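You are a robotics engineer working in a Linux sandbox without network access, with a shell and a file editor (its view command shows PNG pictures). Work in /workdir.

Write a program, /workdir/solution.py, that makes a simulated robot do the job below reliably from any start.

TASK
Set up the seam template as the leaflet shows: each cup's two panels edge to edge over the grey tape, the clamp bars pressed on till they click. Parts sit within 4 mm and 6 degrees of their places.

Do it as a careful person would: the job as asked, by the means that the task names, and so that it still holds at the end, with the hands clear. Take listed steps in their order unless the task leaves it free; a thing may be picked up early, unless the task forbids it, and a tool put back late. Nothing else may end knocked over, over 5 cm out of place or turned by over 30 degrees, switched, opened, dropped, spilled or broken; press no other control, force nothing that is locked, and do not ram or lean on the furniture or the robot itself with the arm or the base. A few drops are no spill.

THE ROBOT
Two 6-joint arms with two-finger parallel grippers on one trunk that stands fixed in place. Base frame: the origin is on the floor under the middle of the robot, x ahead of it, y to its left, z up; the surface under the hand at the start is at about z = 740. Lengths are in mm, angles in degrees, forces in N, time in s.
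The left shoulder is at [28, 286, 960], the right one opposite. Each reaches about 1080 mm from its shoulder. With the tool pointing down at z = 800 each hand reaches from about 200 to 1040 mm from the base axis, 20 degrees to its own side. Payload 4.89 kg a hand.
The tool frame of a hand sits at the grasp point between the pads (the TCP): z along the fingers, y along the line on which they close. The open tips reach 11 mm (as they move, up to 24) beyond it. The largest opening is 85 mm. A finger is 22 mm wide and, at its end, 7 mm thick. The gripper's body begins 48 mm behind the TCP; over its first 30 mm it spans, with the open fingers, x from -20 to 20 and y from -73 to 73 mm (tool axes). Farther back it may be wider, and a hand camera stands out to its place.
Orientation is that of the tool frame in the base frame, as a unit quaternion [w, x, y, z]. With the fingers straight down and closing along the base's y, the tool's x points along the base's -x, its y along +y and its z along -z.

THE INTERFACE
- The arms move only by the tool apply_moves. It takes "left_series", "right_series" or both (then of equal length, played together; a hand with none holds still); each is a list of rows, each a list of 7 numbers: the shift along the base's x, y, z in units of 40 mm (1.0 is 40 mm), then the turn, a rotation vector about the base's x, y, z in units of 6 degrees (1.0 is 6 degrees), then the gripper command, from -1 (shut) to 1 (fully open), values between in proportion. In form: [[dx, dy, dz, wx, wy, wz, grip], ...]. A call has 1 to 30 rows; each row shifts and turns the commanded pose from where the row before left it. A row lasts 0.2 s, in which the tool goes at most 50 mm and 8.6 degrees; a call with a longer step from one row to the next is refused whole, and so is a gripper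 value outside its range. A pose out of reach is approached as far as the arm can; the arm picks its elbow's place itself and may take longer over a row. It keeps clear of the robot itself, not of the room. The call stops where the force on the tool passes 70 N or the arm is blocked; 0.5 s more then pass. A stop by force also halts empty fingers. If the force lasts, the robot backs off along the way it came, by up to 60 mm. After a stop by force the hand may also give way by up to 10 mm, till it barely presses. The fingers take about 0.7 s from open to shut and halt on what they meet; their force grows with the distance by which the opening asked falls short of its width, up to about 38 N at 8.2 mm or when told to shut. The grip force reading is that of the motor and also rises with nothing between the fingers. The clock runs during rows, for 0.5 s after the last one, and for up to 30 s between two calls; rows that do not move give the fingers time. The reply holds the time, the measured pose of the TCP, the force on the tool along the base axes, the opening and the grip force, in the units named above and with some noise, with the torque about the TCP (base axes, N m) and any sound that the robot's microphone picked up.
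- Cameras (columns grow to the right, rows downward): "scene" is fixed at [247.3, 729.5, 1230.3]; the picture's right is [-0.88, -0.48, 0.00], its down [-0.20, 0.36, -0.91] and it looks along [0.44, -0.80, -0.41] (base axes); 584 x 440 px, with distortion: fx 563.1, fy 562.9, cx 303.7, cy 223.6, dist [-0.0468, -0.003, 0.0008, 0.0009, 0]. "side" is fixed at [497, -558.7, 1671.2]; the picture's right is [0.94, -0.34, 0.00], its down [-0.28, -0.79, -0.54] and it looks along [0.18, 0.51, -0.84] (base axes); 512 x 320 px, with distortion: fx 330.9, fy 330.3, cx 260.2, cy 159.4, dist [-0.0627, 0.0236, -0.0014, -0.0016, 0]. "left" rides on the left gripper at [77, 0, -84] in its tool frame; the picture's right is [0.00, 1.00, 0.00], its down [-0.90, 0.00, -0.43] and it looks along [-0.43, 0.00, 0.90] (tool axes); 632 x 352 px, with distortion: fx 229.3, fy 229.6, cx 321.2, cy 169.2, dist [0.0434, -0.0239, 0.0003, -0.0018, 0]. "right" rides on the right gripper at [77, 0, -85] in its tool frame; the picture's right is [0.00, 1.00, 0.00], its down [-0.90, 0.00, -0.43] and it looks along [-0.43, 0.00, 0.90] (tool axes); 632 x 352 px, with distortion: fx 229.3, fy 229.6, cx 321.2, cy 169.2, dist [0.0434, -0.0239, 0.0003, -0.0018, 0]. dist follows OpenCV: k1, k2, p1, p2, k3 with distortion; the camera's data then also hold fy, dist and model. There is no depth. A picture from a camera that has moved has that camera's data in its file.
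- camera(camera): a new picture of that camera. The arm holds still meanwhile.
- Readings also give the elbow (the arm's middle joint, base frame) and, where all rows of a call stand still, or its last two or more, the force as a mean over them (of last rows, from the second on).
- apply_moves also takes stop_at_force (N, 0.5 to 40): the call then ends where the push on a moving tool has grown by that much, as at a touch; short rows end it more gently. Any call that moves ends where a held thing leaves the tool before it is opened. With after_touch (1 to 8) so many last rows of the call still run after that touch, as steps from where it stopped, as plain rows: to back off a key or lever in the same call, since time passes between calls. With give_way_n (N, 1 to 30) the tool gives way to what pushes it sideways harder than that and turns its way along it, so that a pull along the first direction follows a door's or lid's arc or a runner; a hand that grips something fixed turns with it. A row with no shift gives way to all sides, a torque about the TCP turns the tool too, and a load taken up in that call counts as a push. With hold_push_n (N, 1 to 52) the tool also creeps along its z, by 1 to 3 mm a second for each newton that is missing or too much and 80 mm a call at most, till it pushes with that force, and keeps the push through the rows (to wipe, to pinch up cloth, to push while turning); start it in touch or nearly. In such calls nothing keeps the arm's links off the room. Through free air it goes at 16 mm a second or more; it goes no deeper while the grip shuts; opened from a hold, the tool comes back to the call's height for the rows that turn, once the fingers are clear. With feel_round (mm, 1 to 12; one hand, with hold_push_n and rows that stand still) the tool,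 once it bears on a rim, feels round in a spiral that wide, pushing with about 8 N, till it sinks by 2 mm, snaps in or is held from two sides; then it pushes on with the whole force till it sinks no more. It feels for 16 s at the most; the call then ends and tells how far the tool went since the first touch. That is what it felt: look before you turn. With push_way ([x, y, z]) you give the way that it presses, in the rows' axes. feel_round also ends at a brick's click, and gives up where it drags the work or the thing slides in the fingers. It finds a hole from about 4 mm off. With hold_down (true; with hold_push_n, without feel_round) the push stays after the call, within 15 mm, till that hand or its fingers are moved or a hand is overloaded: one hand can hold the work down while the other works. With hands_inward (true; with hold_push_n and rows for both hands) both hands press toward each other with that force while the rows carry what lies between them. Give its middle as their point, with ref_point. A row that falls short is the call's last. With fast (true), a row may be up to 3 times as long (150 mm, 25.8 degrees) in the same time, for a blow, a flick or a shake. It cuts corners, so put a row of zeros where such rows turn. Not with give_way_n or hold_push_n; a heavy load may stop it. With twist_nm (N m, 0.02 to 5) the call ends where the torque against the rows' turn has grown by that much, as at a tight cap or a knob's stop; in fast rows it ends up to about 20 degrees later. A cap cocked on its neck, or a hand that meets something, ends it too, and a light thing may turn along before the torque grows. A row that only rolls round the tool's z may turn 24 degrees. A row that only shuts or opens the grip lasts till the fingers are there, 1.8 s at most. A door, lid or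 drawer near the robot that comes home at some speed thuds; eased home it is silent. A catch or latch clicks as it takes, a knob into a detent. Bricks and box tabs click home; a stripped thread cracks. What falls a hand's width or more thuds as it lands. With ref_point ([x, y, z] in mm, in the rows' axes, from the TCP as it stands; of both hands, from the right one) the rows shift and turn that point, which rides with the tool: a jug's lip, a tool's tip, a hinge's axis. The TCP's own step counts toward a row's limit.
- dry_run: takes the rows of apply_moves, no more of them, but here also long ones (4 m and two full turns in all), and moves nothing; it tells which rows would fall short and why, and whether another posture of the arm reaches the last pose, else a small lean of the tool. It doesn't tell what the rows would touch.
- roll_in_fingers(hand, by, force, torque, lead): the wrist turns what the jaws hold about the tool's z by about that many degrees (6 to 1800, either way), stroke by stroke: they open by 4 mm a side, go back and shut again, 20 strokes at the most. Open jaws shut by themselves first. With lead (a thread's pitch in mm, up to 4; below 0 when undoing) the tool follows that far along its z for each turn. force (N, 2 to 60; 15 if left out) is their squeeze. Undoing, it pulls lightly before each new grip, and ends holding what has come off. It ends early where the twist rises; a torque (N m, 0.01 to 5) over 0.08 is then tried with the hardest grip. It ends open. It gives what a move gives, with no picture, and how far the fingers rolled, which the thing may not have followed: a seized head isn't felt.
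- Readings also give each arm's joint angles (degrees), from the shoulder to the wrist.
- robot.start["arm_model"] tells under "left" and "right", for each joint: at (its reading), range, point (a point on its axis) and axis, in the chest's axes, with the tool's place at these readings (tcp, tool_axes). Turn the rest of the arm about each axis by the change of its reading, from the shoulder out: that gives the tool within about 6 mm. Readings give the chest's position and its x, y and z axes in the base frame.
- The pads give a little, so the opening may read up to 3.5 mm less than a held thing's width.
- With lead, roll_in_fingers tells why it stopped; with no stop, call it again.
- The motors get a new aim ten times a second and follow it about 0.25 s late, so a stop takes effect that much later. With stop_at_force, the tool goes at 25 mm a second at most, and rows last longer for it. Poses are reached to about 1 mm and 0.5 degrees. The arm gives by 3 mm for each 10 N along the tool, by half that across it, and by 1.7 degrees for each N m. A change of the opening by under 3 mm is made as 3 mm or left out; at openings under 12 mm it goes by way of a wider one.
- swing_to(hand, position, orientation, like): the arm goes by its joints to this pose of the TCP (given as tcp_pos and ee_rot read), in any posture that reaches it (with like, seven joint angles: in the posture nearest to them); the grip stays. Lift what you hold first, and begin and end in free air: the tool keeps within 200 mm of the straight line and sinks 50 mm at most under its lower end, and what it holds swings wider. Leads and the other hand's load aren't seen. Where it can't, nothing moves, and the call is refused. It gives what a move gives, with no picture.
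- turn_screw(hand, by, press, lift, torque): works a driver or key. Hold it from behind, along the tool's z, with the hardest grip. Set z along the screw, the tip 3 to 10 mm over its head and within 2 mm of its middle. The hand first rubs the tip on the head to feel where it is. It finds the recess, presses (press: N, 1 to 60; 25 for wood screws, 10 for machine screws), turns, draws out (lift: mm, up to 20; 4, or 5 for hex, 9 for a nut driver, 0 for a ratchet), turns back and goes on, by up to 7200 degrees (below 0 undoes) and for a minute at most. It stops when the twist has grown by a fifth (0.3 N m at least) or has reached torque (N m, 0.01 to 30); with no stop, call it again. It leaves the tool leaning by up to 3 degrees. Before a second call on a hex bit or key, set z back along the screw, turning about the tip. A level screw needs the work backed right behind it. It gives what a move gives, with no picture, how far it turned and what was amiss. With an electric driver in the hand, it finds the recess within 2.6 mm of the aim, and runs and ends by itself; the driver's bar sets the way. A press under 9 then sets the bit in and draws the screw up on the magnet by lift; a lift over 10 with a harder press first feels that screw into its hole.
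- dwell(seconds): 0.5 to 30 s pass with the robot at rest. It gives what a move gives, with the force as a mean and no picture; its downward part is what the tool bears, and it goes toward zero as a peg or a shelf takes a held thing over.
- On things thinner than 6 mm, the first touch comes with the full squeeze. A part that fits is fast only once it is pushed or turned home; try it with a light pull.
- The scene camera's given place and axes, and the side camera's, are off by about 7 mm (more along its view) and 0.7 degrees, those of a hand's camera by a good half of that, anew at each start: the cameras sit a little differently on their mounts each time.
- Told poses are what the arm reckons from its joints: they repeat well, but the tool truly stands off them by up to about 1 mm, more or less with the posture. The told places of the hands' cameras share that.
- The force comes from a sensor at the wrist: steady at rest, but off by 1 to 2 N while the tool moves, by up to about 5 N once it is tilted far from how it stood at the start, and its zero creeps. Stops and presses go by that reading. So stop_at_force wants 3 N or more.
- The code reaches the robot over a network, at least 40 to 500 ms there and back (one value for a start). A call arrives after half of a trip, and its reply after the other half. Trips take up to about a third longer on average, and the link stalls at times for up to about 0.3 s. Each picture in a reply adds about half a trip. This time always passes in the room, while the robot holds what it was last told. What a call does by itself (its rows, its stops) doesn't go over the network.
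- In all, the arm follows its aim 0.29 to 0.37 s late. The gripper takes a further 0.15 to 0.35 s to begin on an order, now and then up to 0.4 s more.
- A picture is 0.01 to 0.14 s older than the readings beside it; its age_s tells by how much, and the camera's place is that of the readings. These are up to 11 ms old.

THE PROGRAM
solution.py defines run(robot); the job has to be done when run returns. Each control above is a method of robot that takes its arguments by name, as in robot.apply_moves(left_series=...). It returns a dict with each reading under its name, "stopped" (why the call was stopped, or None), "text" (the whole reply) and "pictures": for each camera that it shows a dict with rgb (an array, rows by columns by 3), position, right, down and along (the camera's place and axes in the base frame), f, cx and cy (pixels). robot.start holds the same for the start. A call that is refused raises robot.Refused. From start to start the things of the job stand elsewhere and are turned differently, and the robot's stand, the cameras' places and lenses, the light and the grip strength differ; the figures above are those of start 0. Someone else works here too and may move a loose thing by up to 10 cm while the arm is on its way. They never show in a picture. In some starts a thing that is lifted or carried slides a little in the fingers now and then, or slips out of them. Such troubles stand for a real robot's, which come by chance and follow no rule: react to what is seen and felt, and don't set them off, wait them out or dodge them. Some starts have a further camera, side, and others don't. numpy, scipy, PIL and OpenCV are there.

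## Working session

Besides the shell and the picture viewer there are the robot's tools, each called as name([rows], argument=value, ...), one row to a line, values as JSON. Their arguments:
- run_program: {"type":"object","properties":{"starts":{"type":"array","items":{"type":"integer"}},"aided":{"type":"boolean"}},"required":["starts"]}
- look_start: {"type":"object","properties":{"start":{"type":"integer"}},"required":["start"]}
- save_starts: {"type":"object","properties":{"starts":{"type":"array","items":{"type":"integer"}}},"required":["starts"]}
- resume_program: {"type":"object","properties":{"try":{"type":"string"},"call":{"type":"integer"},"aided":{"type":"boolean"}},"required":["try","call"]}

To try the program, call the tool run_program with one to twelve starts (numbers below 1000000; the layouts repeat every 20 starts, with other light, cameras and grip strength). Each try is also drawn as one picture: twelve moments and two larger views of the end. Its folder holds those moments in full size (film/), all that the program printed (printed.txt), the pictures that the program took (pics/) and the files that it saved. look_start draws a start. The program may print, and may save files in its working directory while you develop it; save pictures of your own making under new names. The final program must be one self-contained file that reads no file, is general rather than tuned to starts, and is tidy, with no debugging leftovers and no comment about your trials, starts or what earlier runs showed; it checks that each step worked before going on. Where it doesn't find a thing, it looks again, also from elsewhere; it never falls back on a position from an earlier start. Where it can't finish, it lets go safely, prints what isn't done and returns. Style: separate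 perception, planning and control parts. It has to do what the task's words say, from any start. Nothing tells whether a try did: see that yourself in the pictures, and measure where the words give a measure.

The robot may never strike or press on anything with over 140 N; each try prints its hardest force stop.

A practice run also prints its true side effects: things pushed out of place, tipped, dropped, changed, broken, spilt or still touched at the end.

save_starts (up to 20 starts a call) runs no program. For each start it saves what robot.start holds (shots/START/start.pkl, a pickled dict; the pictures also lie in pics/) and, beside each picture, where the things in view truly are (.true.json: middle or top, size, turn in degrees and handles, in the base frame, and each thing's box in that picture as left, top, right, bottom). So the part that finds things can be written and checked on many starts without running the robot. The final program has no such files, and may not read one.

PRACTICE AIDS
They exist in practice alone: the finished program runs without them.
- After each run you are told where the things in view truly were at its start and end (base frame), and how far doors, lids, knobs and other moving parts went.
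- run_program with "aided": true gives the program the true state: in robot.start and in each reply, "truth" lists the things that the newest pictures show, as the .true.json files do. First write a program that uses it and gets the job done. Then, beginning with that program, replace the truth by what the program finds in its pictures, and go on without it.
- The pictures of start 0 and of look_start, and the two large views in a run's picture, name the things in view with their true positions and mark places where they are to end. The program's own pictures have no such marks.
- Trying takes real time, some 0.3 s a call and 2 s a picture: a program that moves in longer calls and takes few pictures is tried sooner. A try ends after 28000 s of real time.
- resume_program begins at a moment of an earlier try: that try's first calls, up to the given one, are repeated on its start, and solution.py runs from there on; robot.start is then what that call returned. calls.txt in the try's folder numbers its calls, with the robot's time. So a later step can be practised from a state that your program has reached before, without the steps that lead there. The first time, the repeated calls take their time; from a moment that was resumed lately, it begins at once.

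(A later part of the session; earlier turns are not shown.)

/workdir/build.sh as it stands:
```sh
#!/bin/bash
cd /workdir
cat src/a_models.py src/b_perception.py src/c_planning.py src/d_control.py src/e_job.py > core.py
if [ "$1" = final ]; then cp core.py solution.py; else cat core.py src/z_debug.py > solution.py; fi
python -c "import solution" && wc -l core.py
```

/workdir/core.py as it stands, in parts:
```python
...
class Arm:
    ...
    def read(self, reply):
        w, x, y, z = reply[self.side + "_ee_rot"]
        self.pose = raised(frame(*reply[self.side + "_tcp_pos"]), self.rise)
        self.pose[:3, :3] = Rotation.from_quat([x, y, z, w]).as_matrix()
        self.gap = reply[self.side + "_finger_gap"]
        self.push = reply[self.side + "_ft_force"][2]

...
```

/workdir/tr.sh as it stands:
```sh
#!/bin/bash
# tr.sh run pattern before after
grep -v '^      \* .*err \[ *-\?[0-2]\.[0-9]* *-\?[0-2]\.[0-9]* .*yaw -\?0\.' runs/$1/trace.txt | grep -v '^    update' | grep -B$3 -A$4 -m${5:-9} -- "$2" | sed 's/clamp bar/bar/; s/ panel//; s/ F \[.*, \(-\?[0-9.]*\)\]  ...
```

```bash
cd /workdir && python - <<'EOF'
import re,numpy as np
for run in ('028_start80','028_start79'):
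    L=open(f'runs/{run}/trace.txt').read().splitlines(); last=None
    for i,l in enumerate(L):
        m=re.match(r'\s+update .* template \[(\S+) (\S+) \S+ \| (\S+)',l)
        if m:
            T=np.array(m.groups(),float)
            if last is not None and (np.abs(T-last)>(1.8,1.8,0.55)).any(): print(run,i,last,T,[x for x in L[:i] if 'picture' in x][-1])
            last=T
EOF
./tr.sh 028_start79 "don't find the pins" 48 0 1 | cut -c1-200
```

```text
028_start80 446 [785.4 -45.1   0. ] [783.1 -43.4   0.8]   #259 picture left
028_start79 47 [7.849e+02 4.500e+00 1.000e-01] [786.7   5.   -0. ]   #26 picture right
028_start79 61 [787.1   5.3   0. ] [784.8   4.6   0. ]   #33 picture left
028_start79 110 [787.    5.1  -0. ] [7.849e+02 4.800e+00 1.000e-01]   #66 picture left
028_start79 212 [787.    5.3   0. ] [7.845e+02 5.000e+00 1.000e-01]   #127 picture left
028_start79 227 [7.845e+02 5.000e+00 1.000e-01] [786.9   5.3  -0. ]   #135 picture right
028_start79 363 [787.    5.3   0. ] [7.85e+02 4.70e+00 1.00e-01]   #209 picture left
028_start79 389 [7.849e+02 5.000e+00 1.000e-01] [786.8   5.5   0. ]   #221 picture right
028_start79 403 [786.8   5.5   0. ] [783.5   3.1  -0. ]   #225 picture left
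028_start79 505 [7.849e+02 5.000e+00 1.000e-01] [787.    5.6   0. ]   #277 picture right
028_start79 519 [787.    5.6   0. ] [784.3   4.9   0. ]   #281 picture left
028_start79 648 [7.85e+02 5.00e+00 1.00e-01] [7.871e+02 5.500e+00 1.000e-01]   #353 picture right
028_start79 663 [7.871e+02 5.500e+00 1.000e-01] [7.847e+02 4.900e+00 1.000e-01]   #357 picture left
028_start79 767 [7.848e+02 5.200e+00 1.000e-01] [786.8   5.6   0. ]   #413 picture right
028_start79 811 [7.85e+02 4.80e+00 1.00e-01] [787.3   5.   -0. ]   #435 picture right
028_start79 854 [787.1   5.7   0. ] [7.848e+02 4.900e+00 1.000e-01]   #454 picture left
028_start79 899 [7.849e+02 5.200e+00 1.000e-01] [787.2   5.5   0. ]   #477 picture right
028_start79 917 [787.2   5.5   0. ] [ 7.836e+02  3.800e+00 -6.000e-01]   #481 picture left
028_start79 935 [ 7.836e+02  3.800e+00 -6.000e-01] [7.85e+02 5.20e+00 1.00e-01]   #488 picture left
028_start79 953 [7.85e+02 5.20e+00 1.00e-01] [787.2   5.1  -0. ]   #497 picture right
028_start79 1110 [ 7.863e+02  5.400e+00 -2.000e-01] [ 7.842e+02  4.600e+00 -2.000e-01]   #593 picture left
> thread (0, 0) [785.6 -102.6 795.0 | -179.9 t179.8]
  #523 1028s r n4 g6.0 [786.0, -102.5, 807.1] Fz -0.5 gap 12.0   
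  #524 1032s r n17 g6.0 [785.8, -102.6, 797.3] Fz 0.6 gap 12.0  TOUCH 
  #525 1034s r n13 g22.0 [785.2, -102.6, 795.8] Fz 1.3 gap 12.0 snap TOUCH 
  #526 1036s r n3 g- [785.2, -102.6, 795.8] Fz -0.2 gap 22.1   
> clamp pink [0.0 -152.0 5.0 | 0.0 t0.0]
> fetch bar [0.0 -152.0 5.0 | 0.0 t0.0]
> examine bar
  #527 1038s r n5 g- [785.5, -102.9, 811.5] Fz -0.6 gap 22.1   
  #528 1041s r n12 g- [641.3, 249.2, 827.3] Fz -0.3 gap 28.0   
  #529 picture right
    locate bar 1 [655.7 249.9 748.0 | -179.5 t0.0] on T [-130.8 245.0 -8.0 | -179.5 t0.0] sup 0.97/64 err [ 1.7 -0.1  0.5] yaw 0.5 tilt 0
  #530 1043s r n4 g- [643.9, 249.7, 817.9] Fz -0.3 gap 28.0   
  #531 1045s r n8 g6.0 [644.0, 249.8, 786.1] Fz 0.1 gap 28.0   
  #532 1047s r n5 g3.5 [643.9, 249.8, 783.0] Fz 0.2 gap 28.0   
  #533 1049s r n3 g- [644.0, 250.0, 782.3] Fz 0.0 gap 12.0   
  #534 1051s r n9 g6.0 [643.8, 249.9, 820.6] Fz -0.2 gap 12.0   
  #535 1056s r n19 g- [762.0, -107.0, 821.0] Fz 0.1 gap 12.0   
  DROP bar share 0.90 at [-12.9 -112.2 30.7 | 179.9 t0.5]
  #536 1058s r n3 g- [762.0, -106.8, 821.0] Fz 0.1 gap 24.0   
  #537 1059s r n3 g- [762.0, -106.8, 821.0] Fz 0.1 gap 12.0   
  #538 1061s r n5 g- [775.1, -147.2, 820.5] Fz 0.0 gap 12.0   
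  #539 picture right
    held bar ('change [0.6 0.3 0.3] [ 0.  -2.  -0.1]', 'err [1.9 0.2 7. ] yaw -0.2 tilt 1')
  #540 1063s r n4 g- [775.1, -147.1, 823.0] Fz -0.3 gap 12.0   
  #541 1064s r n4 g- [776.9, -146.5, 821.0] Fz 0.0 gap 12.0   
> thread (0, 0) [777.5 -146.5 794.8 | -179.7 t178.0]
  #542 1066s r n4 g6.0 [778.0, -146.8, 811.8] Fz -0.3 gap 12.0  TOUCH 
  #543 1067s r n4 g- [777.8, -146.6, 821.1] Fz 0.2 gap 12.0   
  #544 1069s r n4 g- [777.8, -146.6, 821.0] Fz 0.2 gap 12.0   
  #545 picture right
    held bar ('change [-0.3 -0.3  0.3] [ 0.1 -2.1  0.1]', 'err [1.9 0.5 6.4] yaw 0.3 tilt 1')
  #546 1071s r n4 g- [778.0, -146.5, 823.4] Fz -0.2 gap 12.0   
  #547 1072s r n4 g- [778.0, -146.5, 821.0] Fz -0.5 gap 12.0   
> thread (0, 0) [778.2 -146.4 794.9 | -179.9 t175.9]
  #548 1074s r n4 g6.0 [778.4, -146.4, 806.7] Fz 0.4 gap 12.0   
  #549 1076s r n17 g6.0 [778.1, -146.6, 803.3] Fz 2.1 gap 12.0  TOUCH 
  #550 1082s r n2 g- [777.0, -147.6, 802.7] Fz 1.2 gap 12.0  stopped in row 2 (right hand): it sank and bears again, or is held from two sides; the commanded pose is
  #551 1084s r n5 g- [776.6, -147.5, 821.2] Fz -0.7 gap 12.0   
  #552 1085s r n4 g- [778.7, -146.4, 821.1] Fz -0.2 gap 12.0   
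  #553 picture right
    held bar ('change [-0.6  0.1  0.2] [ 0.  -2.1 -0.2]', 'err [2.  0.3 6.6] yaw -0.3 tilt 1')
  #554 1087s r n4 g- [778.6, -146.5, 823.6] Fz -0.5 gap 12.0   
  #555 1088s r n4 g- [778.7, -145.8, 821.0] Fz -0.2 gap 12.0   
> thread (0, 0) [778.9 -146.3 795.0 | -179.8 t173.8]
  #556 1090s r n4 g6.0 [779.2, -146.7, 806.9] Fz -0.2 gap 12.0   
  #557 1092s r n17 g6.0 [779.0, -146.7, 803.5] Fz -0.3 gap 12.0  TOUCH 
  #558 1102s r n2 g- [776.7, -146.5, 802.3] Fz 1.6 gap 12.0  stopped in row 2 (right hand): it sank and bears again, or is held from two sides; the commanded pose is
Trying again: the bar's holes don't find the pins.
```

```bash
cd /workdir && ./build.sh final && wc -l solution.py && awk 'length>100' solution.py | head && python -m pyflakes solution.py 2>&1 | head; grep -n -i -E "debug|truth|trace|pickle|open\(" solution.py | head
```

```text
1915 core.py
1915 solution.py
python3.13: No module named pyflakes
```

```bash
cd /workdir && sed -n 1,420p solution.py
```

```text
"""Set up the seam template: lay each cup's two panels edge to edge, then clamp them.

The parts are, in this order: geometry, the shapes of the things, perception (hand cameras),
planning, control and the job itself. Lengths are in mm, angles in degrees, forces in N.
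A pose is a 4 x 4 matrix in the base frame.
"""
from collections import Counter, namedtuple
from functools import lru_cache, partial
from itertools import compress, islice, product

import cv2
import numpy as np
from numpy.linalg import inv, norm
from scipy.ndimage import gaussian_filter1d
from scipy.spatial.transform import Rotation

# ======================================================================================
# Geometry
# ======================================================================================


def frame(x=0.0, y=0.0, z=0.0, yaw=0.0, pitch=0.0, roll=0.0):
    pose = np.eye(4)
    pose[:3, :3] = Rotation.from_euler("ZYX", [yaw, pitch, roll], degrees=True).as_matrix()
    pose[:3, 3] = x, y, z
    return pose


def small_move(step):
    """The pose for a shift (first three numbers) and a rotation vector (last three)."""
    pose = np.eye(4)
    pose[:3, :3] = cv2.Rodrigues(np.radians(step[3:6]))[0]
    pose[:3, 3] = step[:3]
    return pose


def carry(pose, points):
    return np.asarray(points, float) @ pose[:3, :3].T + pose[:3, 3]


def raised(pose, height):
    return frame(z=height) @ pose


def levelled(pose, height):
    return frame(pose[0, 3], pose[1, 3], height, yaw_of(pose))


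def unrolled(pose, height):
    """The pose turned about a line along its x, at this height in it, till its y lies level."""
    roll = np.degrees(np.arctan2(pose[2, 1], pose[2, 2]))
    return pose @ frame(z=height, roll=-roll) @ frame(z=-height)


def yaw_of(pose):
    return np.degrees(np.arctan2(pose[1, 0], pose[0, 0]))


def tilt_of(pose):
    return np.degrees(np.arccos(np.clip(pose[2, 2], -1, 1)))


def turn_between(first, second):
    return Rotation.from_matrix(second[:3, :3] @ first[:3, :3].T).as_rotvec(degrees=True)


def is_near(first, second, distance, angle):
    return (norm(first[:3, 3] - second[:3, 3]) <= distance
            and norm(turn_between(first, second)) <= angle)


def rectangle(x0, x1, y0, y1):
    return np.array([(x0, y0), (x1, y0), (x1, y1), (x0, y1)], float)


def along_line(start, end, spacing, margin=0.0):
    """Evenly spaced points on a line, keeping a margin from its ends."""
    start, end = np.asarray(start, float), np.asarray(end, float)
    length = norm(end - start)
    count = max(0, round((length - 2 * margin) / spacing))
    distance = margin + (np.arange(count) + 0.5) / count * (length - 2 * margin)
    return start + np.outer(distance / length, end - start)


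class Prism:
    """A convex outline (anticlockwise) extruded along z, with sample points on its edges."""

    def __init__(self, outline, bottom, top):
        self.outline = np.asarray(outline, float)
        self.bottom, self.top = bottom, top
        count = len(self.outline)
        low = np.c_[self.outline, np.full(count, bottom)]
        high = np.c_[self.outline, np.full(count, top)]
        self.corners = np.vstack([low, high])
        sides = np.cross(np.roll(low, -1, 0) - low, (0, 0, 1))
        self.normals = np.vstack([sides / norm(sides, axis=1)[:, None], (0, 0, -1), (0, 0, 1)])
        self.offsets = np.r_[(self.normals[:count] * low).sum(1), -bottom, top]
        points, tangents, faces = [], [], []
        for i in range(count):
            j = (i + 1) % count
            for start, end, pair in ((low[i], low[j], (i, count)),
                                     (high[i], high[j], (i, count + 1)),
                                     (low[j], high[j], (i, j))):
                length = norm(end - start)
                line = along_line(start, end, 1.5 if 12 < length < 20 else 2.5, min(1, length / 4))
                points.append(line)
                tangents += [(end - start) / norm(end - start)] * len(line)
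                faces += [pair] * len(line)
        self.points = np.vstack(points)
        self.tangents, self.faces = np.array(tangents), np.array(faces)

    def distance(self, points):
        """How far the points lie outside (below 0: inside)."""
        return (points @ self.normals.T - self.offsets).max(-1)

    def plan_distance(self, points):
        """The same, as seen from above."""
        return (points @ self.normals[:-2].T - self.offsets[:-2]).max(-1)

    def entry(self, eye, points, margin=0.0):
        """Where the rays from the eye enter: 0 at the eye, 1 at the points, inf for a miss."""
        slope = (points - eye) @ self.normals.T
        slope[np.abs(slope) < 1e-9] = 1e-9
        cut = (self.offsets + margin - self.normals @ eye) / slope
        first = np.where(slope < 0, cut, -np.inf).max(-1)
        last = np.where(slope > 0, cut, np.inf).min(-1)
        return np.where((first < last) & (last > 0), first, np.inf)

    def rim(self, eye):
        """The edge points that bound the prism as seen from the eye: places, tangents, outward."""
        facing = self.normals @ eye > self.offsets
        on_rim = facing[self.faces[:, 0]] != facing[self.faces[:, 1]]
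        outward = self.normals[self.faces[on_rim]].sum(1)
        return self.points[on_rim], self.tangents[on_rim], outward


def corners_of(solids):
    """The corners of solids, each given as a prism and its pose."""
    return np.vstack([carry(pose, prism.corners) for prism, pose in solids])


def box_round(solid):
    corners = corners_of([solid])
    return corners.min(0), corners.max(0)


def clearance(first, second):
    """The distance between two solids (below 0: they overlap)."""
    (prism, pose), (other, other_pose) = first, second
    between = inv(other_pose) @ pose
    return min(other.distance(carry(between, prism.points)).min(),
               prism.distance(carry(inv(between), other.points)).min())


# ======================================================================================
# The shapes of the things
# ======================================================================================

TABLE_HEIGHT, PLATE_HEIGHT = 740.0, 756.0

# The template's frame lies in the middle of its top face: x along the seams, away from the
# printed names, y toward the black cup. The cups are listed in the leaflet's order.
PLATE = Prism(rectangle(-90, 90, -195, 195), -16.0, 0.0)
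BOARD = Prism(rectangle(-225, 95, -430, 430), -16.0, -8.0)
CUPS = {"black": 130.0, "beige": 0.0, "pink": -130.0}
TAPE_HALF_WIDTH = 6.0
PRINT_HALF_WIDTH = 0.8
PRINTED_CUP = Prism([(59.9, 0.0), (57.8, 12.3), (34.6, 31.4), (2.5, 48.6), (-27.0, 57.1),
                     (-47.5, 31.1), (-59.9, 0.0), (-53.5, -12.4), (-32.8, -29.1), (-4.4, -40.4),
                     (20.5, -42.6), (45.4, -31.0), (56.5, -15.5)], -0.1, 0.0)
PIN_ALONG, PIN_ACROSS, PIN_SHOULDER, PIN_HEIGHT = 72.0, 22.0, 5.0, 14.0
PIN = Prism([(6.5 * np.cos(a), 6.5 * np.sin(a)) for a in np.arange(8) * np.pi / 4], 0, PIN_HEIGHT)
SEATS = [(colour, frame(0, cup + y, PIN_SHOULDER))
         for colour, cup in CUPS.items() for y in (PIN_ACROSS, -PIN_ACROSS)]
RISER = Prism(rectangle(-4, 4, -12, 12), BOARD.top, PLATE.top)
FIXTURES = (
    [(PLATE, np.eye(4)), (BOARD, np.eye(4))]
    + [(PIN, frame(x, seat[1, 3])) for _, seat in SEATS for x in (-PIN_ALONG, PIN_ALONG)]
    + [(RISER, frame(x + offset, side * y)) for x, y in ((10, 267), (10, 367), (-145, 317))
       for side in (1, -1) for offset in (-25, 25)])

# A panel's frame lies on its underside, in the middle of its straight edge; a bar's in the
# middle of its underside, x along it. The fingers close along y, over `width`, with their tips
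# at height `tip` and about one of the `grips` (x, y).
Shape = namedtuple("Shape", "name prisms width tip grips")
WIDE = Shape("wide panel",
             [Prism([(58, 0), (56, 12), (33, 30), (2, 47), (-26, 55), (-46, 30), (-58, 0)], 0, 5)],
             54.6, 0.0, [(-22, 27.3), (-30, 27.3)])
SLIM = Shape("slim panel",
             [Prism([(-58, 0), (-52, -12), (-31, -28), (-4, -39), (20, -41), (44, -30), (55, -15),
                     (58, 0)], 0, 5)],
             41.0, 0.0, [(12, -20.5), (24, -20.5), (0, -20.2)])
BAR = Shape("clamp bar",
            [Prism(rectangle(-83, 83, -8, 8), 0, 5),
             Prism(rectangle(-44.5, 44.5, -5.4, 5.4), 5, 18.4)],
            12.0, 9.5, [(0, 0), (-12, 0), (12, 0)])
ON_ITS_SIDE = frame(z=7.85, roll=101)
TOPPLED = 55.0

# What the task allows, what counts as edge to edge, and the share of these that is aimed at.
ALLOWED_SHIFT, ALLOWED_TURN, ALLOWED_SEAM = 4.0, 6.0, 1.6
AIM = 0.65

FINGERS_DOWN = np.diag([-1.0, 1.0, -1.0, 1.0])
FINGER_WIDTH, FINGER_THICKNESS, PAD_LENGTH, FULL_OPENING = 22.0, 7.0, 38.0, 85.0


def tip_reach(gap):
    """How far the fingertips stand beyond the TCP at this opening."""
    return np.interp(gap, [0, 12, 25, 41, 55, 70, 85], [24.0, 24.3, 23.9, 22.3, 19.9, 16.2, 10.7])


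@lru_cache(maxsize=None)
def finger_solids(gap):
    """The pads, their links and the palm at this opening, as (prism, pose in the tool frame)."""
    pad, tip = gap / 2, float(tip_reach(gap))
    root = tip - PAD_LENGTH
    sections = [
        ([(pad, root), (pad + 12, root), (pad + FINGER_THICKNESS, tip), (pad, tip)], 11.0),
        ([(pad + 1, root - 12), (pad + 26, root - 22), (pad + 26, root - 4), (pad + 12, root + 14),
          (pad + 1, root)], 14.0),
        ([(7, -60), (58, -60), (pad + 24, root - 14), (pad + 4, root - 8)], 17.0),
        (rectangle(0, 30, -90, -63), 37.0)]
    across = np.array([[0, 0, 1, 0], [1, 0, 0, 0], [0, 1, 0, 0], [0, 0, 0, 1]], float)
    prisms = [Prism(cv2.convexHull(np.float32(outline))[:, 0], -half, half)
              for outline, half in sections]
    return [(prism, frame(yaw=turn) @ across) for prism in prisms for turn in (0, 180)]


def fingers_at(tool, gap):
    return [(prism, tool @ place) for prism, place in finger_solids(round(gap))]


class Part:
    """A loose part and what is known of it. Its pose is None while it is not found; `checked`
    tells that the pose comes from a close look meant for it, `dropped` that it lies where it
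    fell; `setbacks` counts the tries to move it that went wrong, and `stuck` lists the headings
    in which it would not slide."""

    def __init__(self, shape, colour):
        self.shape, self.colour = shape, colour
        self.pose = self.last_pose = None
        self.held = self.clamped = self.checked = self.dropped = False
        self.setbacks, self.stuck = 0, []

    def __str__(self):
        return self.shape.name if self.shape is BAR else f"{self.colour} {self.shape.name}"

    def lose(self):
        self.pose, self.last_pose = None, self.pose
        self.held = self.clamped = self.checked = False

    def solids(self, pose=None):
        return [(prism, self.pose if pose is None else pose) for prism in self.shape.prisms]

    def corners(self, pose=None):
        return corners_of(self.solids(pose))

    def middle(self, pose=None):
        return self.corners(pose).mean(0)

    def top(self):
        prism = self.shape.prisms[-1]
        return carry(self.pose, (*prism.outline.mean(0), prism.top))

    def resting(self, level, yaw, attitude, eye, middle):
        """Its pose on a level surface, with its middle on the line from the eye to a point."""
        pose = frame(z=level, yaw=yaw) @ attitude
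        own, sight = self.middle(pose), middle - eye
        return frame(*(eye + sight * (own[2] - eye[2]) / sight[2] - own)) @ pose


# ======================================================================================
# Perception
# ======================================================================================

# Edges: points of a model, the pixels found for them, the outward normals there, how many points
# were tried, and by how many pixels each true edge may lie farther in than it was found.
Edges = namedtuple("Edges", "view points pixels normals tried give", defaults=[0.0])
Fit = namedtuple("Fit", "pose support count edges")
Room = namedtuple("Room", "size culprit")

GOOD_FIT, SURE_FIT = 0.75, 0.9
FEWEST_MARKS, FEWEST_EDGES = 60, 25

# How far from the camera, and how far beside the board, the parts are looked for.
SIGHT, STRAY = 460.0, 140.0

# Up to this width, a gap between the plate and a panel beside it shows as dark as a black panel.
DARK_GAP = 5.0

# How far a fit may take a pose: along x, y and z, then about them.
ON_A_LEVEL = (1.5, 1.5, 0.02, 0.01, 0.01, 1.5)
ANYHOW = (20, 20, 6, 4, 4, 10)
AS_GRIPPED = (1, 1, 0.2, 0.8, 0.8, 0.8)
SLID_IN_GRIP = (8, 1, 1.5, 1.5, 3, 1.5)


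class Camera:
    """A hand's camera: its told place on the tool, the error of that, and its white."""

    def __init__(self, picture, tool):
        self.mount = inv(tool) @ told_pose(picture)
        self.correction = np.eye(4)
        self.white = np.full(3, np.percentile(picture["rgb"], 95))

    def centre_on(self, shape, hold):
        """A held part lies midway between the pads; what it seems to be off is the camera's."""
        aside = carry(hold, (*shape.grips[0], shape.tip + 3))[1]
        self.correction = frame(x=-0.6 * np.clip(aside, -1.5, 1.5)) @ self.correction


def told_pose(picture):
    pose = np.eye(4)
    axes = np.column_stack([picture[name] for name in ("right", "down", "along")])
    pose[:3, :3] = Rotation.from_matrix(axes).as_matrix()
    pose[:3, 3] = picture["position"]
    return pose


class View:
    """One picture of a hand's camera, scaled so that the template's plate is white. The hand
    truly stands higher than told by `rise`."""

    MAX_RADIUS = 1.35

    def __init__(self, picture, camera, gap, rise):
        self.picture, self.camera = picture, camera
        self.told = raised(told_pose(picture), rise)
        self.pose = self.told @ camera.correction
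        self.eye = self.pose[:3, 3]
        self.tool = self.told @ inv(camera.mount)
        self.rgb = (picture["rgb"] / camera.white).astype(np.float32)
        self.gap, self.fingers = gap, fingers_at(self.tool, gap)

    def project(self, points, pose=None):
        """Pixels of the points; those outside the lens's good circle fall far off the picture."""
        local = carry(inv(self.pose if pose is None else pose), points)
        depth = np.maximum(local[..., 2], 1e-3)
        x, y = local[..., 0] / depth, local[..., 1] / depth
        k1, k2, p1, p2, k3 = self.picture.get("dist", np.zeros(5))
        r2 = np.minimum(x * x + y * y, 1.2 * self.MAX_RADIUS ** 2)
        gain = 1 + r2 * (k1 + r2 * (k2 + r2 * k3))
        u = x * gain + 2 * p1 * x * y + p2 * (r2 + 2 * x * x)
        v = y * gain + 2 * p2 * x * y + p1 * (r2 + 2 * y * y)
        f = self.picture["f"]
        return np.stack([f * u + self.picture["cx"],
                         self.picture.get("fy", f) * v + self.picture["cy"]], -1)

    def ground(self, pixels, height):
        """The places on a level plane that these pixels show."""
        f, cx, cy = (self.picture[name] for name in ("f", "cx", "cy"))
        lens = np.array([[f, 0, cx], [0, self.picture.get("fy", f), cy], [0, 0, 1]], float)
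        dist = np.array(self.picture.get("dist", np.zeros(5)), float)
        flat = cv2.undistortPoints(pixels[:, None], lens, dist)[:, 0]
        rays = np.c_[flat, np.ones(len(flat))] @ self.pose[:3, :3].T
        return self.eye + rays * (height - self.eye[2]) / rays[:, 2:]

    def entry(self, solids, points, margin):
        """Where the lines of sight to the points first meet one of the solids (1: at the point)."""
        first = np.full(points.shape[:-1], np.inf)
        for prism, pose in solids:
            back = inv(pose)
            entry = prism.entry(carry(back, self.eye), carry(back, points), margin)
            first = np.minimum(first, entry)
        return first

    def shows(self, points):
        """Which points lie in the picture and clear of the fingers."""
        local = carry(inv(self.pose), points)
        pixels = self.project(points)
        height, width = self.rgb.shape[:2]
        shown = norm(local[..., :2], axis=-1) < self.MAX_RADIUS * local[..., 2]
        shown &= ((pixels > 4) & (pixels < (width - 5, height - 5))).all(-1)
        shown[shown] = np.isinf(self.entry(self.fingers, points[shown], 0.7))
        return shown

    def sample(self, image, pixels):
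        grid = np.float32(pixels.reshape(len(pixels), -1, 2))
        values = cv2.remap(image, grid, None, cv2.INTER_CUBIC, borderMode=cv2.BORDER_REPLICATE)
        return values.reshape(pixels.shape[:-1] + image.shape[2:])

    def plan(self, height, cell, radius):
        """The picture laid onto a level plane: the cells' places, colours and which are shown."""
        along = self.pose[:3, 2]
        middle = self.eye + along * (height - self.eye[2]) / along[2]
        steps = np.arange(-radius, radius, cell)
        x, y = np.meshgrid(middle[0] + steps, middle[1] + steps)
        places = np.stack([x, y, np.full_like(x, height)], -1)
        smooth = cv2.GaussianBlur(self.rgb, (0, 0), 0.8)
        return places, self.sample(smooth, self.project(places)), self.shows(places)


def picture_normals(view, pose, points, tangents, outward):
    """Pixels of edge points, and the unit normals of the edges there, pointing outward."""
    pixels = view.project(carry(pose, points))
    run = view.project(carry(pose, points + 0.1 * tangents)) - pixels
    normals = run[:, ::-1] * (1, -1) / (norm(run, axis=1)[:, None] + 1e-9)
    side = ((view.project(carry(pose, points + 0.1 * outward)) - pixels) * normals).sum(1)
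    return pixels, normals * np.where(side < 0, -1, 1)[:, None]


PROFILE_STEP = 0.25


def profiles(view, image, pixels, normals, reach):
    """The image's values across each edge, and their offsets in pixels."""
    offsets = np.arange(-reach - 5, reach + 3.01, PROFILE_STEP)
    across = pixels[:, None] + normals[:, None] * offsets[:, None]
    run = (normals[:, ::-1] * (1, -1))[:, None]
    return np.mean([view.sample(image, across + k * run) for k in (-1, 0, 1)], 0), offsets


def nearest_peaks(response, allowed, offsets, reach, floor):
    """The offset of each row's best allowed peak, near ones preferred, and which rows have one."""
    before, here, after = response[:, :-2], response[:, 1:-1], response[:, 2:]
    offsets = offsets[1:-1]
    peak = (here >= before) & (here > after) & (here > floor) & (np.abs(offsets) <= reach)
    peak &= np.broadcast_to(allowed, response.shape)[:, 1:-1]
    best = np.where(peak, here * (1 - 0.6 * (offsets / reach) ** 2), -1).argmax(1)
```

run_program(starts=[1020,1021,1022,1023,1024,1025,1026,1027,1028,1029])

```text
start 1020: the program ran to its end; ended at 608 s after 268 calls; force stops 0; side effects: none; picture: runs/029_start1020/film.png
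truly, at the start (base frame, mm): wide cup panel middle [795.0, 225.0, 758.0], turned -90.0 degrees; slim cup panel middle [795.0, -415.0, 758.0], turned -90.0 degrees; wide cup panel middle [795.0, 325.0, 758.0], turned -90.0 degrees; slim cup panel middle [640.0, -365.0, 758.0], turned -90.0 degrees; wide cup panel middle [640.0, 275.0, 758.0], turned -90.0 degrees; slim cup panel middle [795.0, -315.0, 758.0], turned -90.0 degrees; clamp bar middle [662.0, 60.0, 757.0], turned 0.0 degrees; clamp bar middle [662.0, -150.0, 757.0], turned 0.0 degrees; clamp bar middle [620.0, 60.0, 757.0], turned 0.0 degrees; clamp bar middle [610.0, -286.0, 757.0], turned -108.0 degrees; clamp bar middle [541.0, 102.0, 749.0], turned 176.0 degrees; clamp bar middle [578.0, -150.0, 757.0], turned 0.0 degrees; seam template board middle [720.0, -45.0, 748.0], turned -90.0 degrees; seam template middle [785.0, -45.0, 759.0], turned -90.0 degrees
truly, at the end (base frame, mm): wide cup panel middle [785.0, 112.0, 758.0], turned -90.0 degrees; slim cup panel middle [786.0, 65.0, 758.0], turned -90.0 degrees; wide cup panel middle [786.0, -18.0, 758.0], turned -90.0 degrees; slim cup panel middle [786.0, -66.0, 758.0], turned -90.0 degrees; wide cup panel middle [787.0, -147.0, 758.0], turned -90.0 degrees; slim cup panel middle [785.0, -195.0, 758.0], turned -90.0 degrees; clamp bar middle [785.0, -197.0, 771.0], turned 90.0 degrees; clamp bar middle [785.0, -153.0, 771.0], turned 90.0 degrees; clamp bar middle [785.0, 63.0, 771.0], turned 90.0 degrees; clamp bar middle [785.0, -23.0, 771.0], turned -90.0 degrees; clamp bar middle [785.0, 107.0, 771.0], turned 90.0 degrees; clamp bar middle [785.0, -67.0, 771.0], turned 90.0 degrees
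The template is set up.

start 1021: the program ran to its end; ended at 676 s after 273 calls; force stops 0; side effects: none; picture: runs/029_start1021/film.png
truly, at the start (base frame, mm): wide cup panel middle [795.0, 275.0, 758.0], turned -90.0 degrees; slim cup panel middle [795.0, -365.0, 758.0], turned -90.0 degrees; wide cup panel middle [795.0, 375.0, 758.0], turned -90.0 degrees; slim cup panel middle [640.0, -315.0, 758.0], turned -90.0 degrees; wide cup panel middle [640.0, 325.0, 758.0], turned -90.0 degrees; slim cup panel middle [795.0, -265.0, 758.0], turned -90.0 degrees; clamp bar middle [662.0, 110.0, 757.0], turned 0.0 degrees; clamp bar middle [662.0, -100.0, 757.0], turned 0.0 degrees; clamp bar middle [620.0, 110.0, 757.0], turned 0.0 degrees; clamp bar middle [620.0, -100.0, 757.0], turned 0.0 degrees; clamp bar middle [569.0, 62.0, 757.0], turned -166.0 degrees; clamp bar middle [548.0, -127.0, 755.0], turned 171.0 degrees; seam template board middle [720.0, 5.0, 748.0], turned -90.0 degrees; seam template middle [785.0, 5.0, 759.0], turned -90.0 degrees
truly, at the end (base frame, mm): wide cup panel middle [785.0, 162.0, 758.0], turned -90.0 degrees; slim cup panel middle [786.0, 114.0, 758.0], turned -90.0 degrees; wide cup panel middle [786.0, 33.0, 758.0], turned -90.0 degrees; slim cup panel middle [785.0, -15.0, 758.0], turned -90.0 degrees; wide cup panel middle [786.0, -98.0, 758.0], turned -90.0 degrees; slim cup panel middle [785.0, -145.0, 758.0], turned -90.0 degrees; clamp bar middle [785.0, -147.0, 771.0], turned 90.0 degrees; clamp bar middle [785.0, -103.0, 771.0], turned 90.0 degrees; clamp bar middle [785.0, 113.0, 771.0], turned 90.0 degrees; clamp bar middle [785.0, -17.0, 771.0], turned 90.0 degrees; clamp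 bar middle [785.0, 157.0, 771.0], turned -90.0 degrees; clamp bar middle [785.0, 27.0, 771.0], turned 90.0 degrees
The template is set up.

start 1022: the program ran to its end; ended at 602 s after 267 calls; force stops 0; side effects: none; picture: runs/029_start1022/film.png
truly, at the start (base frame, mm): wide cup panel middle [795.0, 275.0, 758.0], turned -90.0 degrees; slim cup panel middle [795.0, -365.0, 758.0], turned -90.0 degrees; wide cup panel middle [795.0, 375.0, 758.0], turned -90.0 degrees; slim cup panel middle [640.0, -315.0, 758.0], turned -90.0 degrees; wide cup panel middle [640.0, 325.0, 758.0], turned -90.0 degrees; slim cup panel middle [795.0, -265.0, 758.0], turned -90.0 degrees; clamp bar middle [662.0, 110.0, 757.0], turned 0.0 degrees; clamp bar middle [662.0, -100.0, 757.0], turned 0.0 degrees; clamp bar middle [620.0, 110.0, 757.0], turned 0.0 degrees; clamp bar middle [620.0, -100.0, 757.0], turned 0.0 degrees; clamp bar middle [578.0, 110.0, 757.0], turned 0.0 degrees; clamp bar middle [578.0, -100.0, 757.0], turned 0.0 degrees; seam template board middle [720.0, 5.0, 748.0], turned -90.0 degrees; seam template middle [785.0, 5.0, 759.0], turned -90.0 degrees
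truly, at the end (base frame, mm): wide cup panel middle [784.0, 163.0, 758.0], turned -90.0 degrees; slim cup panel middle [785.0, 115.0, 758.0], turned -90.0 degrees; wide cup panel middle [786.0, 33.0, 758.0], turned -90.0 degrees; slim cup panel middle [785.0, -15.0, 758.0], turned -90.0 degrees; wide cup panel middle [786.0, -97.0, 758.0], turned -90.0 degrees; slim cup panel middle [785.0, -144.0, 758.0], turned -90.0 degrees; clamp bar middle [785.0, -147.0, 771.0], turned 90.0 degrees; clamp bar middle [785.0, -103.0, 771.0], turned 90.0 degrees; clamp bar middle [785.0, 113.0, 771.0], turned 90.0 degrees; clamp bar middle [785.0, -17.0, 771.0], turned 90.0 degrees; clamp bar middle [785.0, 157.0, 771.0], turned 90.0 degrees; clamp bar middle [785.0, 27.0, 771.0], turned 90.0 degrees
The template is set up.

start 1023: the program ran to its end; ended at 590 s after 274 calls; force stops 0; side effects: none; picture: runs/029_start1023/film.png
truly, at the start (base frame, mm): wide cup panel middle [795.0, 275.0, 758.0], turned -90.0 degrees; slim cup panel middle [795.0, -365.0, 758.0], turned -90.0 degrees; wide cup panel middle [795.0, 375.0, 758.0], turned -90.0 degrees; slim cup panel middle [640.0, -315.0, 758.0], turned -90.0 degrees; wide cup panel middle [640.0, 325.0, 758.0], turned -90.0 degrees; slim cup panel middle [795.0, -265.0, 758.0], turned -90.0 degrees; clamp bar middle [662.0, 110.0, 757.0], turned 0.0 degrees; clamp bar middle [662.0, -100.0, 757.0], turned 0.0 degrees; clamp bar middle [620.0, 110.0, 757.0], turned 0.0 degrees; clamp bar middle [620.0, -100.0, 757.0], turned 0.0 degrees; clamp bar middle [578.0, 110.0, 757.0], turned 0.0 degrees; clamp bar middle [552.0, -114.0, 755.0], turned 9.0 degrees; seam template board middle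 [720.0, 5.0, 748.0], turned -90.0 degrees; seam template middle [785.0, 5.0, 759.0], turned -90.0 degrees
truly, at the end (base frame, mm): wide cup panel middle [785.0, 163.0, 758.0], turned -90.0 degrees; slim cup panel middle [786.0, 115.0, 758.0], turned -90.0 degrees; wide cup panel middle [786.0, 34.0, 758.0], turned -90.0 degrees; slim cup panel middle [785.0, -14.0, 758.0], turned -90.0 degrees; wide cup panel middle [785.0, -97.0, 758.0], turned -90.0 degrees; slim cup panel middle [785.0, -144.0, 758.0], turned -90.0 degrees; clamp bar middle [785.0, -147.0, 771.0], turned 90.0 degrees; clamp bar middle [785.0, -103.0, 771.0], turned -90.0 degrees; clamp bar middle [785.0, 113.0, 771.0], turned 90.0 degrees; clamp bar middle [785.0, -17.0, 771.0], turned -90.0 degrees; clamp bar middle [785.0, 157.0, 771.0], turned -90.0 degrees; clamp bar middle [785.0, 27.0, 771.0], turned 90.0 degrees
The template is set up.

start 1024: the program ran to its end; ended at 611 s after 268 calls; force stops 0; side effects: none; picture: runs/029_start1024/film.png
truly, at the start (base frame, mm): wide cup panel middle [695.0, 275.0, 758.0], turned -90.0 degrees; slim cup panel middle [695.0, -365.0, 758.0], turned -90.0 degrees; wide cup panel middle [695.0, 375.0, 758.0], turned -90.0 degrees; slim cup panel middle [540.0, -315.0, 758.0], turned -90.0 degrees; wide cup panel middle [540.0, 325.0, 758.0], turned -90.0 degrees; slim cup panel middle [695.0, -265.0, 758.0], turned -90.0 degrees; clamp bar middle [562.0, 110.0, 757.0], turned 0.0 degrees; clamp bar middle [562.0, -100.0, 757.0], turned 0.0 degrees; clamp bar middle [520.0, 110.0, 757.0], turned 0.0 degrees; clamp bar middle [525.0, -126.0, 757.0], turned -177.0 degrees; clamp bar middle [478.0, 110.0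, 757.0], turned 0.0 degrees; clamp bar middle [478.0, -100.0, 757.0], turned 0.0 degrees; seam template middle [685.0, 5.0, 759.0], turned -90.0 degrees; seam template board middle [620.0, 5.0, 748.0], turned -90.0 degrees
truly, at the end (base frame, mm): wide cup panel middle [684.0, 163.0, 758.0], turned -90.0 degrees; slim cup panel middle [685.0, 115.0, 758.0], turned -90.0 degrees; wide cup panel middle [685.0, 33.0, 758.0], turned -90.0 degrees; slim cup panel middle [685.0, -14.0, 758.0], turned -90.0 degrees; wide cup panel middle [686.0, -97.0, 758.0], turned -90.0 degrees; slim cup panel middle [686.0, -145.0, 758.0], turned -90.0 degrees; clamp bar middle [685.0, -147.0, 771.0], turned 90.0 degrees; clamp bar middle [685.0, -103.0, 771.0], turned 90.0 degrees; clamp bar middle [685.0, 113.0, 771.0], turned 90.0 degrees; clamp bar middle [685.0, -17.0, 771.0], turned -90.0 degrees; clamp bar middle [685.0, 157.0, 771.0], turned 90.0 degrees; clamp bar middle [685.0, 27.0, 771.0], turned 90.0 degrees
The template is set up.

start 1025: the program ran to its end; ended at 536 s after 267 calls; force stops 0; side effects: none; picture: runs/029_start1025/film.png
truly, at the start (base frame, mm): wide cup panel middle [795.0, 275.0, 758.0], turned -90.0 degrees; slim cup panel middle [795.0, -365.0, 758.0], turned -90.0 degrees; wide cup panel middle [795.0, 375.0, 758.0], turned -90.0 degrees; slim cup panel middle [640.0, -315.0, 758.0], turned -90.0 degrees; wide cup panel middle [640.0, 325.0, 758.0], turned -90.0 degrees; slim cup panel middle [795.0, -265.0, 758.0], turned -90.0 degrees; clamp bar middle [655.0, 80.0, 757.0], turned -178.0 degrees; clamp bar middle [662.0, -100.0, 757.0], turned 0.0 degrees; clamp bar middle [620.0, 110.0, 757.0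], turned 0.0 degrees; clamp bar middle [620.0, -100.0, 757.0], turned 0.0 degrees; clamp bar middle [578.0, 110.0, 757.0], turned 0.0 degrees; clamp bar middle [586.0, -74.0, 757.0], turned 0.0 degrees; seam template board middle [720.0, 5.0, 748.0], turned -90.0 degrees; seam template middle [785.0, 5.0, 759.0], turned -90.0 degrees
truly, at the end (base frame, mm): wide cup panel middle [785.0, 163.0, 758.0], turned -90.0 degrees; slim cup panel middle [785.0, 115.0, 758.0], turned -90.0 degrees; wide cup panel middle [786.0, 33.0, 758.0], turned -90.0 degrees; slim cup panel middle [785.0, -15.0, 758.0], turned -90.0 degrees; wide cup panel middle [786.0, -96.0, 758.0], turned -90.0 degrees; slim cup panel middle [786.0, -144.0, 758.0], turned -90.0 degrees; clamp bar middle [785.0, -147.0, 771.0], turned -90.0 degrees; clamp bar middle [785.0, -103.0, 771.0], turned 90.0 degrees; clamp bar middle [785.0, 113.0, 771.0], turned 90.0 degrees; clamp bar middle [785.0, -17.0, 771.0], turned 90.0 degrees; clamp bar middle [785.0, 157.0, 771.0], turned 90.0 degrees; clamp bar middle [785.0, 27.0, 771.0], turned 90.0 degrees
The template is set up.

start 1026: the program ran to its end; ended at 681 s after 286 calls; force stops 0; side effects: none; picture: runs/029_start1026/film.png
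truly, at the start (base frame, mm): wide cup panel middle [795.0, 325.0, 758.0], turned -90.0 degrees; slim cup panel middle [795.0, -315.0, 758.0], turned -90.0 degrees; wide cup panel middle [795.0, 425.0, 758.0], turned -90.0 degrees; slim cup panel middle [640.0, -265.0, 758.0], turned -90.0 degrees; wide cup panel middle [640.0, 375.0, 758.0], turned -90.0 degrees; slim cup panel middle [795.0, -215.0, 758.0], turned -90.0 degrees; clamp bar middle [662.0, 160.0, 757.0], turned 0.0 degrees; clamp bar middle [662.0, -50.0, 757.0], turned 0.0 degrees; clamp bar middle [623.0, 213.0, 757.0], turned -174.0 degrees; clamp bar middle [620.0, -50.0, 757.0], turned 0.0 degrees; clamp bar middle [578.0, 160.0, 757.0], turned 0.0 degrees; clamp bar middle [578.0, -50.0, 757.0], turned 0.0 degrees; seam template board middle [720.0, 55.0, 748.0], turned -90.0 degrees; seam template middle [785.0, 55.0, 759.0], turned -90.0 degrees
truly, at the end (base frame, mm): wide cup panel middle [785.0, 212.0, 758.0], turned -90.0 degrees; slim cup panel middle [786.0, 164.0, 758.0], turned -90.0 degrees; wide cup panel middle [786.0, 83.0, 758.0], turned -90.0 degrees; slim cup panel middle [786.0, 35.0, 758.0], turned -90.0 degrees; wide cup panel middle [786.0, -47.0, 758.0], turned -90.0 degrees; slim cup panel middle [785.0, -94.0, 758.0], turned -90.0 degrees; clamp bar middle [785.0, 77.0, 771.0], turned -90.0 degrees; clamp bar middle [785.0, -97.0, 771.0], turned 90.0 degrees; clamp bar middle [785.0, 163.0, 771.0], turned -90.0 degrees; clamp bar middle [785.0, -53.0, 771.0], turned 90.0 degrees; clamp bar middle [785.0, 207.0, 771.0], turned 90.0 degrees; clamp bar middle [785.0, 33.0, 771.0], turned 90.0 degrees
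The template is set up.

start 1027: the program ran to its end; ended at 640 s after 271 calls; force stops 0; side effects: none; picture: runs/029_start1027/film.png
truly, at the start (base frame, mm): wide cup panel middle [745.0, 325.0, 758.0], turned -90.0 degrees; slim cup panel middle [745.0, -315.0, 758.0], turned -90.0 degrees; wide cup panel middle [745.0, 425.0, 758.0], turned -90.0 degrees; slim cup panel middle [590.0, -265.0, 758.0], turned -90.0 degrees; wide cup panel middle [590.0, 375.0, 758.0], turned -90.0 degrees; slim cup panel middle [745.0, -215.0, 758.0], turned -90.0 degrees; clamp bar middle [613.0, -25.0, 757.0], turned 2.0 degrees; clamp bar middle [493.0, -1.0, 749.0], turned 176.0 degrees; clamp bar middle [580.0, 244.0, 757.0], turned -174.0 degrees; clamp bar middle [570.0, -50.0, 757.0], turned 0.0 degrees; clamp bar middle [521.0, 179.0, 757.0], turned 173.0 degrees; clamp bar middle [558.0, -183.0, 757.0], turned 90.0 degrees; seam template board middle [670.0, 55.0, 748.0], turned -90.0 degrees; seam template middle [735.0, 55.0, 759.0], turned -90.0 degrees
truly, at the end (base frame, mm): wide cup panel middle [734.0, 212.0, 758.0], turned -90.0 degrees; slim cup panel middle [736.0, 164.0, 758.0], turned -90.0 degrees; wide cup panel middle [734.0, 83.0, 758.0], turned -90.0 degrees; slim cup panel middle [735.0, 35.0, 758.0], turned -90.0 degrees; wide cup panel middle [734.0, -47.0, 758.0], turned -90.0 degrees; slim cup panel middle [735.0, -95.0, 758.0], turned -90.0 degrees; clamp bar middle [735.0, -97.0, 771.0], turned 90.0 degrees; clamp bar middle [735.0, 77.0, 771.0], turned 90.0 degrees; clamp bar middle [735.0, 163.0, 771.0], turned -90.0 degrees; clamp bar middle [735.0, -53.0, 771.0], turned 90.0 degrees; clamp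 bar middle [735.0, 207.0, 771.0], turned 90.0 degrees; clamp bar middle [735.0, 33.0, 771.0], turned 90.0 degrees
The template is set up.

start 1028: the program ran to its end; ended at 632 s after 306 calls; force stops 0; side effects: none; picture: runs/029_start1028/film.png
truly, at the start (base frame, mm): wide cup panel middle [795.0, 325.0, 758.0], turned -90.0 degrees; slim cup panel middle [795.0, -315.0, 758.0], turned -90.0 degrees; wide cup panel middle [795.0, 425.0, 758.0], turned -90.0 degrees; slim cup panel middle [640.0, -265.0, 758.0], turned -90.0 degrees; wide cup panel middle [640.0, 375.0, 758.0], turned -90.0 degrees; slim cup panel middle [795.0, -215.0, 758.0], turned -90.0 degrees; clamp bar middle [662.0, 160.0, 757.0], turned 0.0 degrees; clamp bar middle [662.0, -50.0, 757.0], turned 0.0 degrees; clamp bar middle [614.0, 298.0, 757.0], turned 100.0 degrees; clamp bar middle [620.0, -50.0, 757.0], turned 0.0 degrees; clamp bar middle [607.0, 157.0, 757.0], turned 9.0 degrees; clamp bar middle [578.0, -50.0, 757.0], turned 0.0 degrees; seam template board middle [720.0, 55.0, 748.0], turned -90.0 degrees; seam template middle [785.0, 55.0, 759.0], turned -90.0 degrees; seam template leaflet middle [1057.0, 125.0, 873.0], turned -92.0 degrees
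truly, at the end (base frame, mm): wide cup panel middle [784.0, 214.0, 758.0], turned -90.0 degrees; slim cup panel middle [786.0, 166.0, 758.0], turned -90.0 degrees; wide cup panel middle [786.0, 83.0, 758.0], turned -90.0 degrees; slim cup panel middle [785.0, 35.0, 758.0], turned -90.0 degrees; wide cup panel middle [786.0, -48.0, 758.0], turned -90.0 degrees; slim cup panel middle [785.0, -96.0, 758.0], turned -90.0 degrees; clamp bar middle [785.0, 77.0, 771.0], turned -90.0 degrees; clamp bar middle [785.0, -97.0, 771.0], turned 90.0 degrees; clamp bar middle [785.0, 207.0, 771.0], turned 90.0 degrees; clamp bar middle [785.0, -53.0, 771.0], turned -90.0 degrees; clamp bar middle [785.0, 163.0, 771.0], turned 90.0 degrees; clamp bar middle [785.0, 33.0, 771.0], turned 90.0 degrees
Trying again: the fingers did not close on the clamp bar.
The template is set up.

start 1029: the program ran to its end; ended at 642 s after 268 calls; force stops 0; side effects: none; picture: runs/029_start1029/film.png
truly, at the start (base frame, mm): wide cup panel middle [695.0, 275.0, 758.0], turned -90.0 degrees; slim cup panel middle [695.0, -365.0, 758.0], turned -90.0 degrees; wide cup panel middle [695.0, 375.0, 758.0], turned -90.0 degrees; slim cup panel middle [540.0, -315.0, 758.0], turned -90.0 degrees; wide cup panel middle [540.0, 325.0, 758.0], turned -90.0 degrees; slim cup panel middle [695.0, -265.0, 758.0], turned -90.0 degrees; clamp bar middle [562.0, 110.0, 757.0], turned 0.0 degrees; clamp bar middle [562.0, -100.0, 757.0], turned 0.0 degrees; clamp bar middle [520.0, 110.0, 757.0], turned 0.0 degrees; clamp bar middle [520.0, -100.0, 757.0], turned 0.0 degrees; clamp bar middle [478.0, 110.0, 757.0], turned 0.0 degrees; clamp bar middle [478.0, -100.0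, 757.0], turned 0.0 degrees; seam template board middle [620.0, 5.0, 748.0], turned -90.0 degrees; seam template middle [685.0, 5.0, 759.0], turned -90.0 degrees
truly, at the end (base frame, mm): wide cup panel middle [685.0, 163.0, 758.0], turned -90.0 degrees; slim cup panel middle [685.0, 115.0, 758.0], turned -90.0 degrees; wide cup panel middle [685.0, 31.0, 758.0], turned -90.0 degrees; slim cup panel middle [685.0, -16.0, 758.0], turned -90.0 degrees; wide cup panel middle [685.0, -98.0, 758.0], turned -90.0 degrees; slim cup panel middle [685.0, -145.0, 758.0], turned -90.0 degrees; clamp bar middle [685.0, -147.0, 771.0], turned 90.0 degrees; clamp bar middle [685.0, -103.0, 771.0], turned 90.0 degrees; clamp bar middle [685.0, 113.0, 771.0], turned 90.0 degrees; clamp bar middle [685.0, -17.0, 771.0], turned 90.0 degrees; clamp bar middle [685.0, 157.0, 771.0], turned 90.0 degrees; clamp bar middle [685.0, 27.0, 771.0], turned 90.0 degrees
The template is set up.
```

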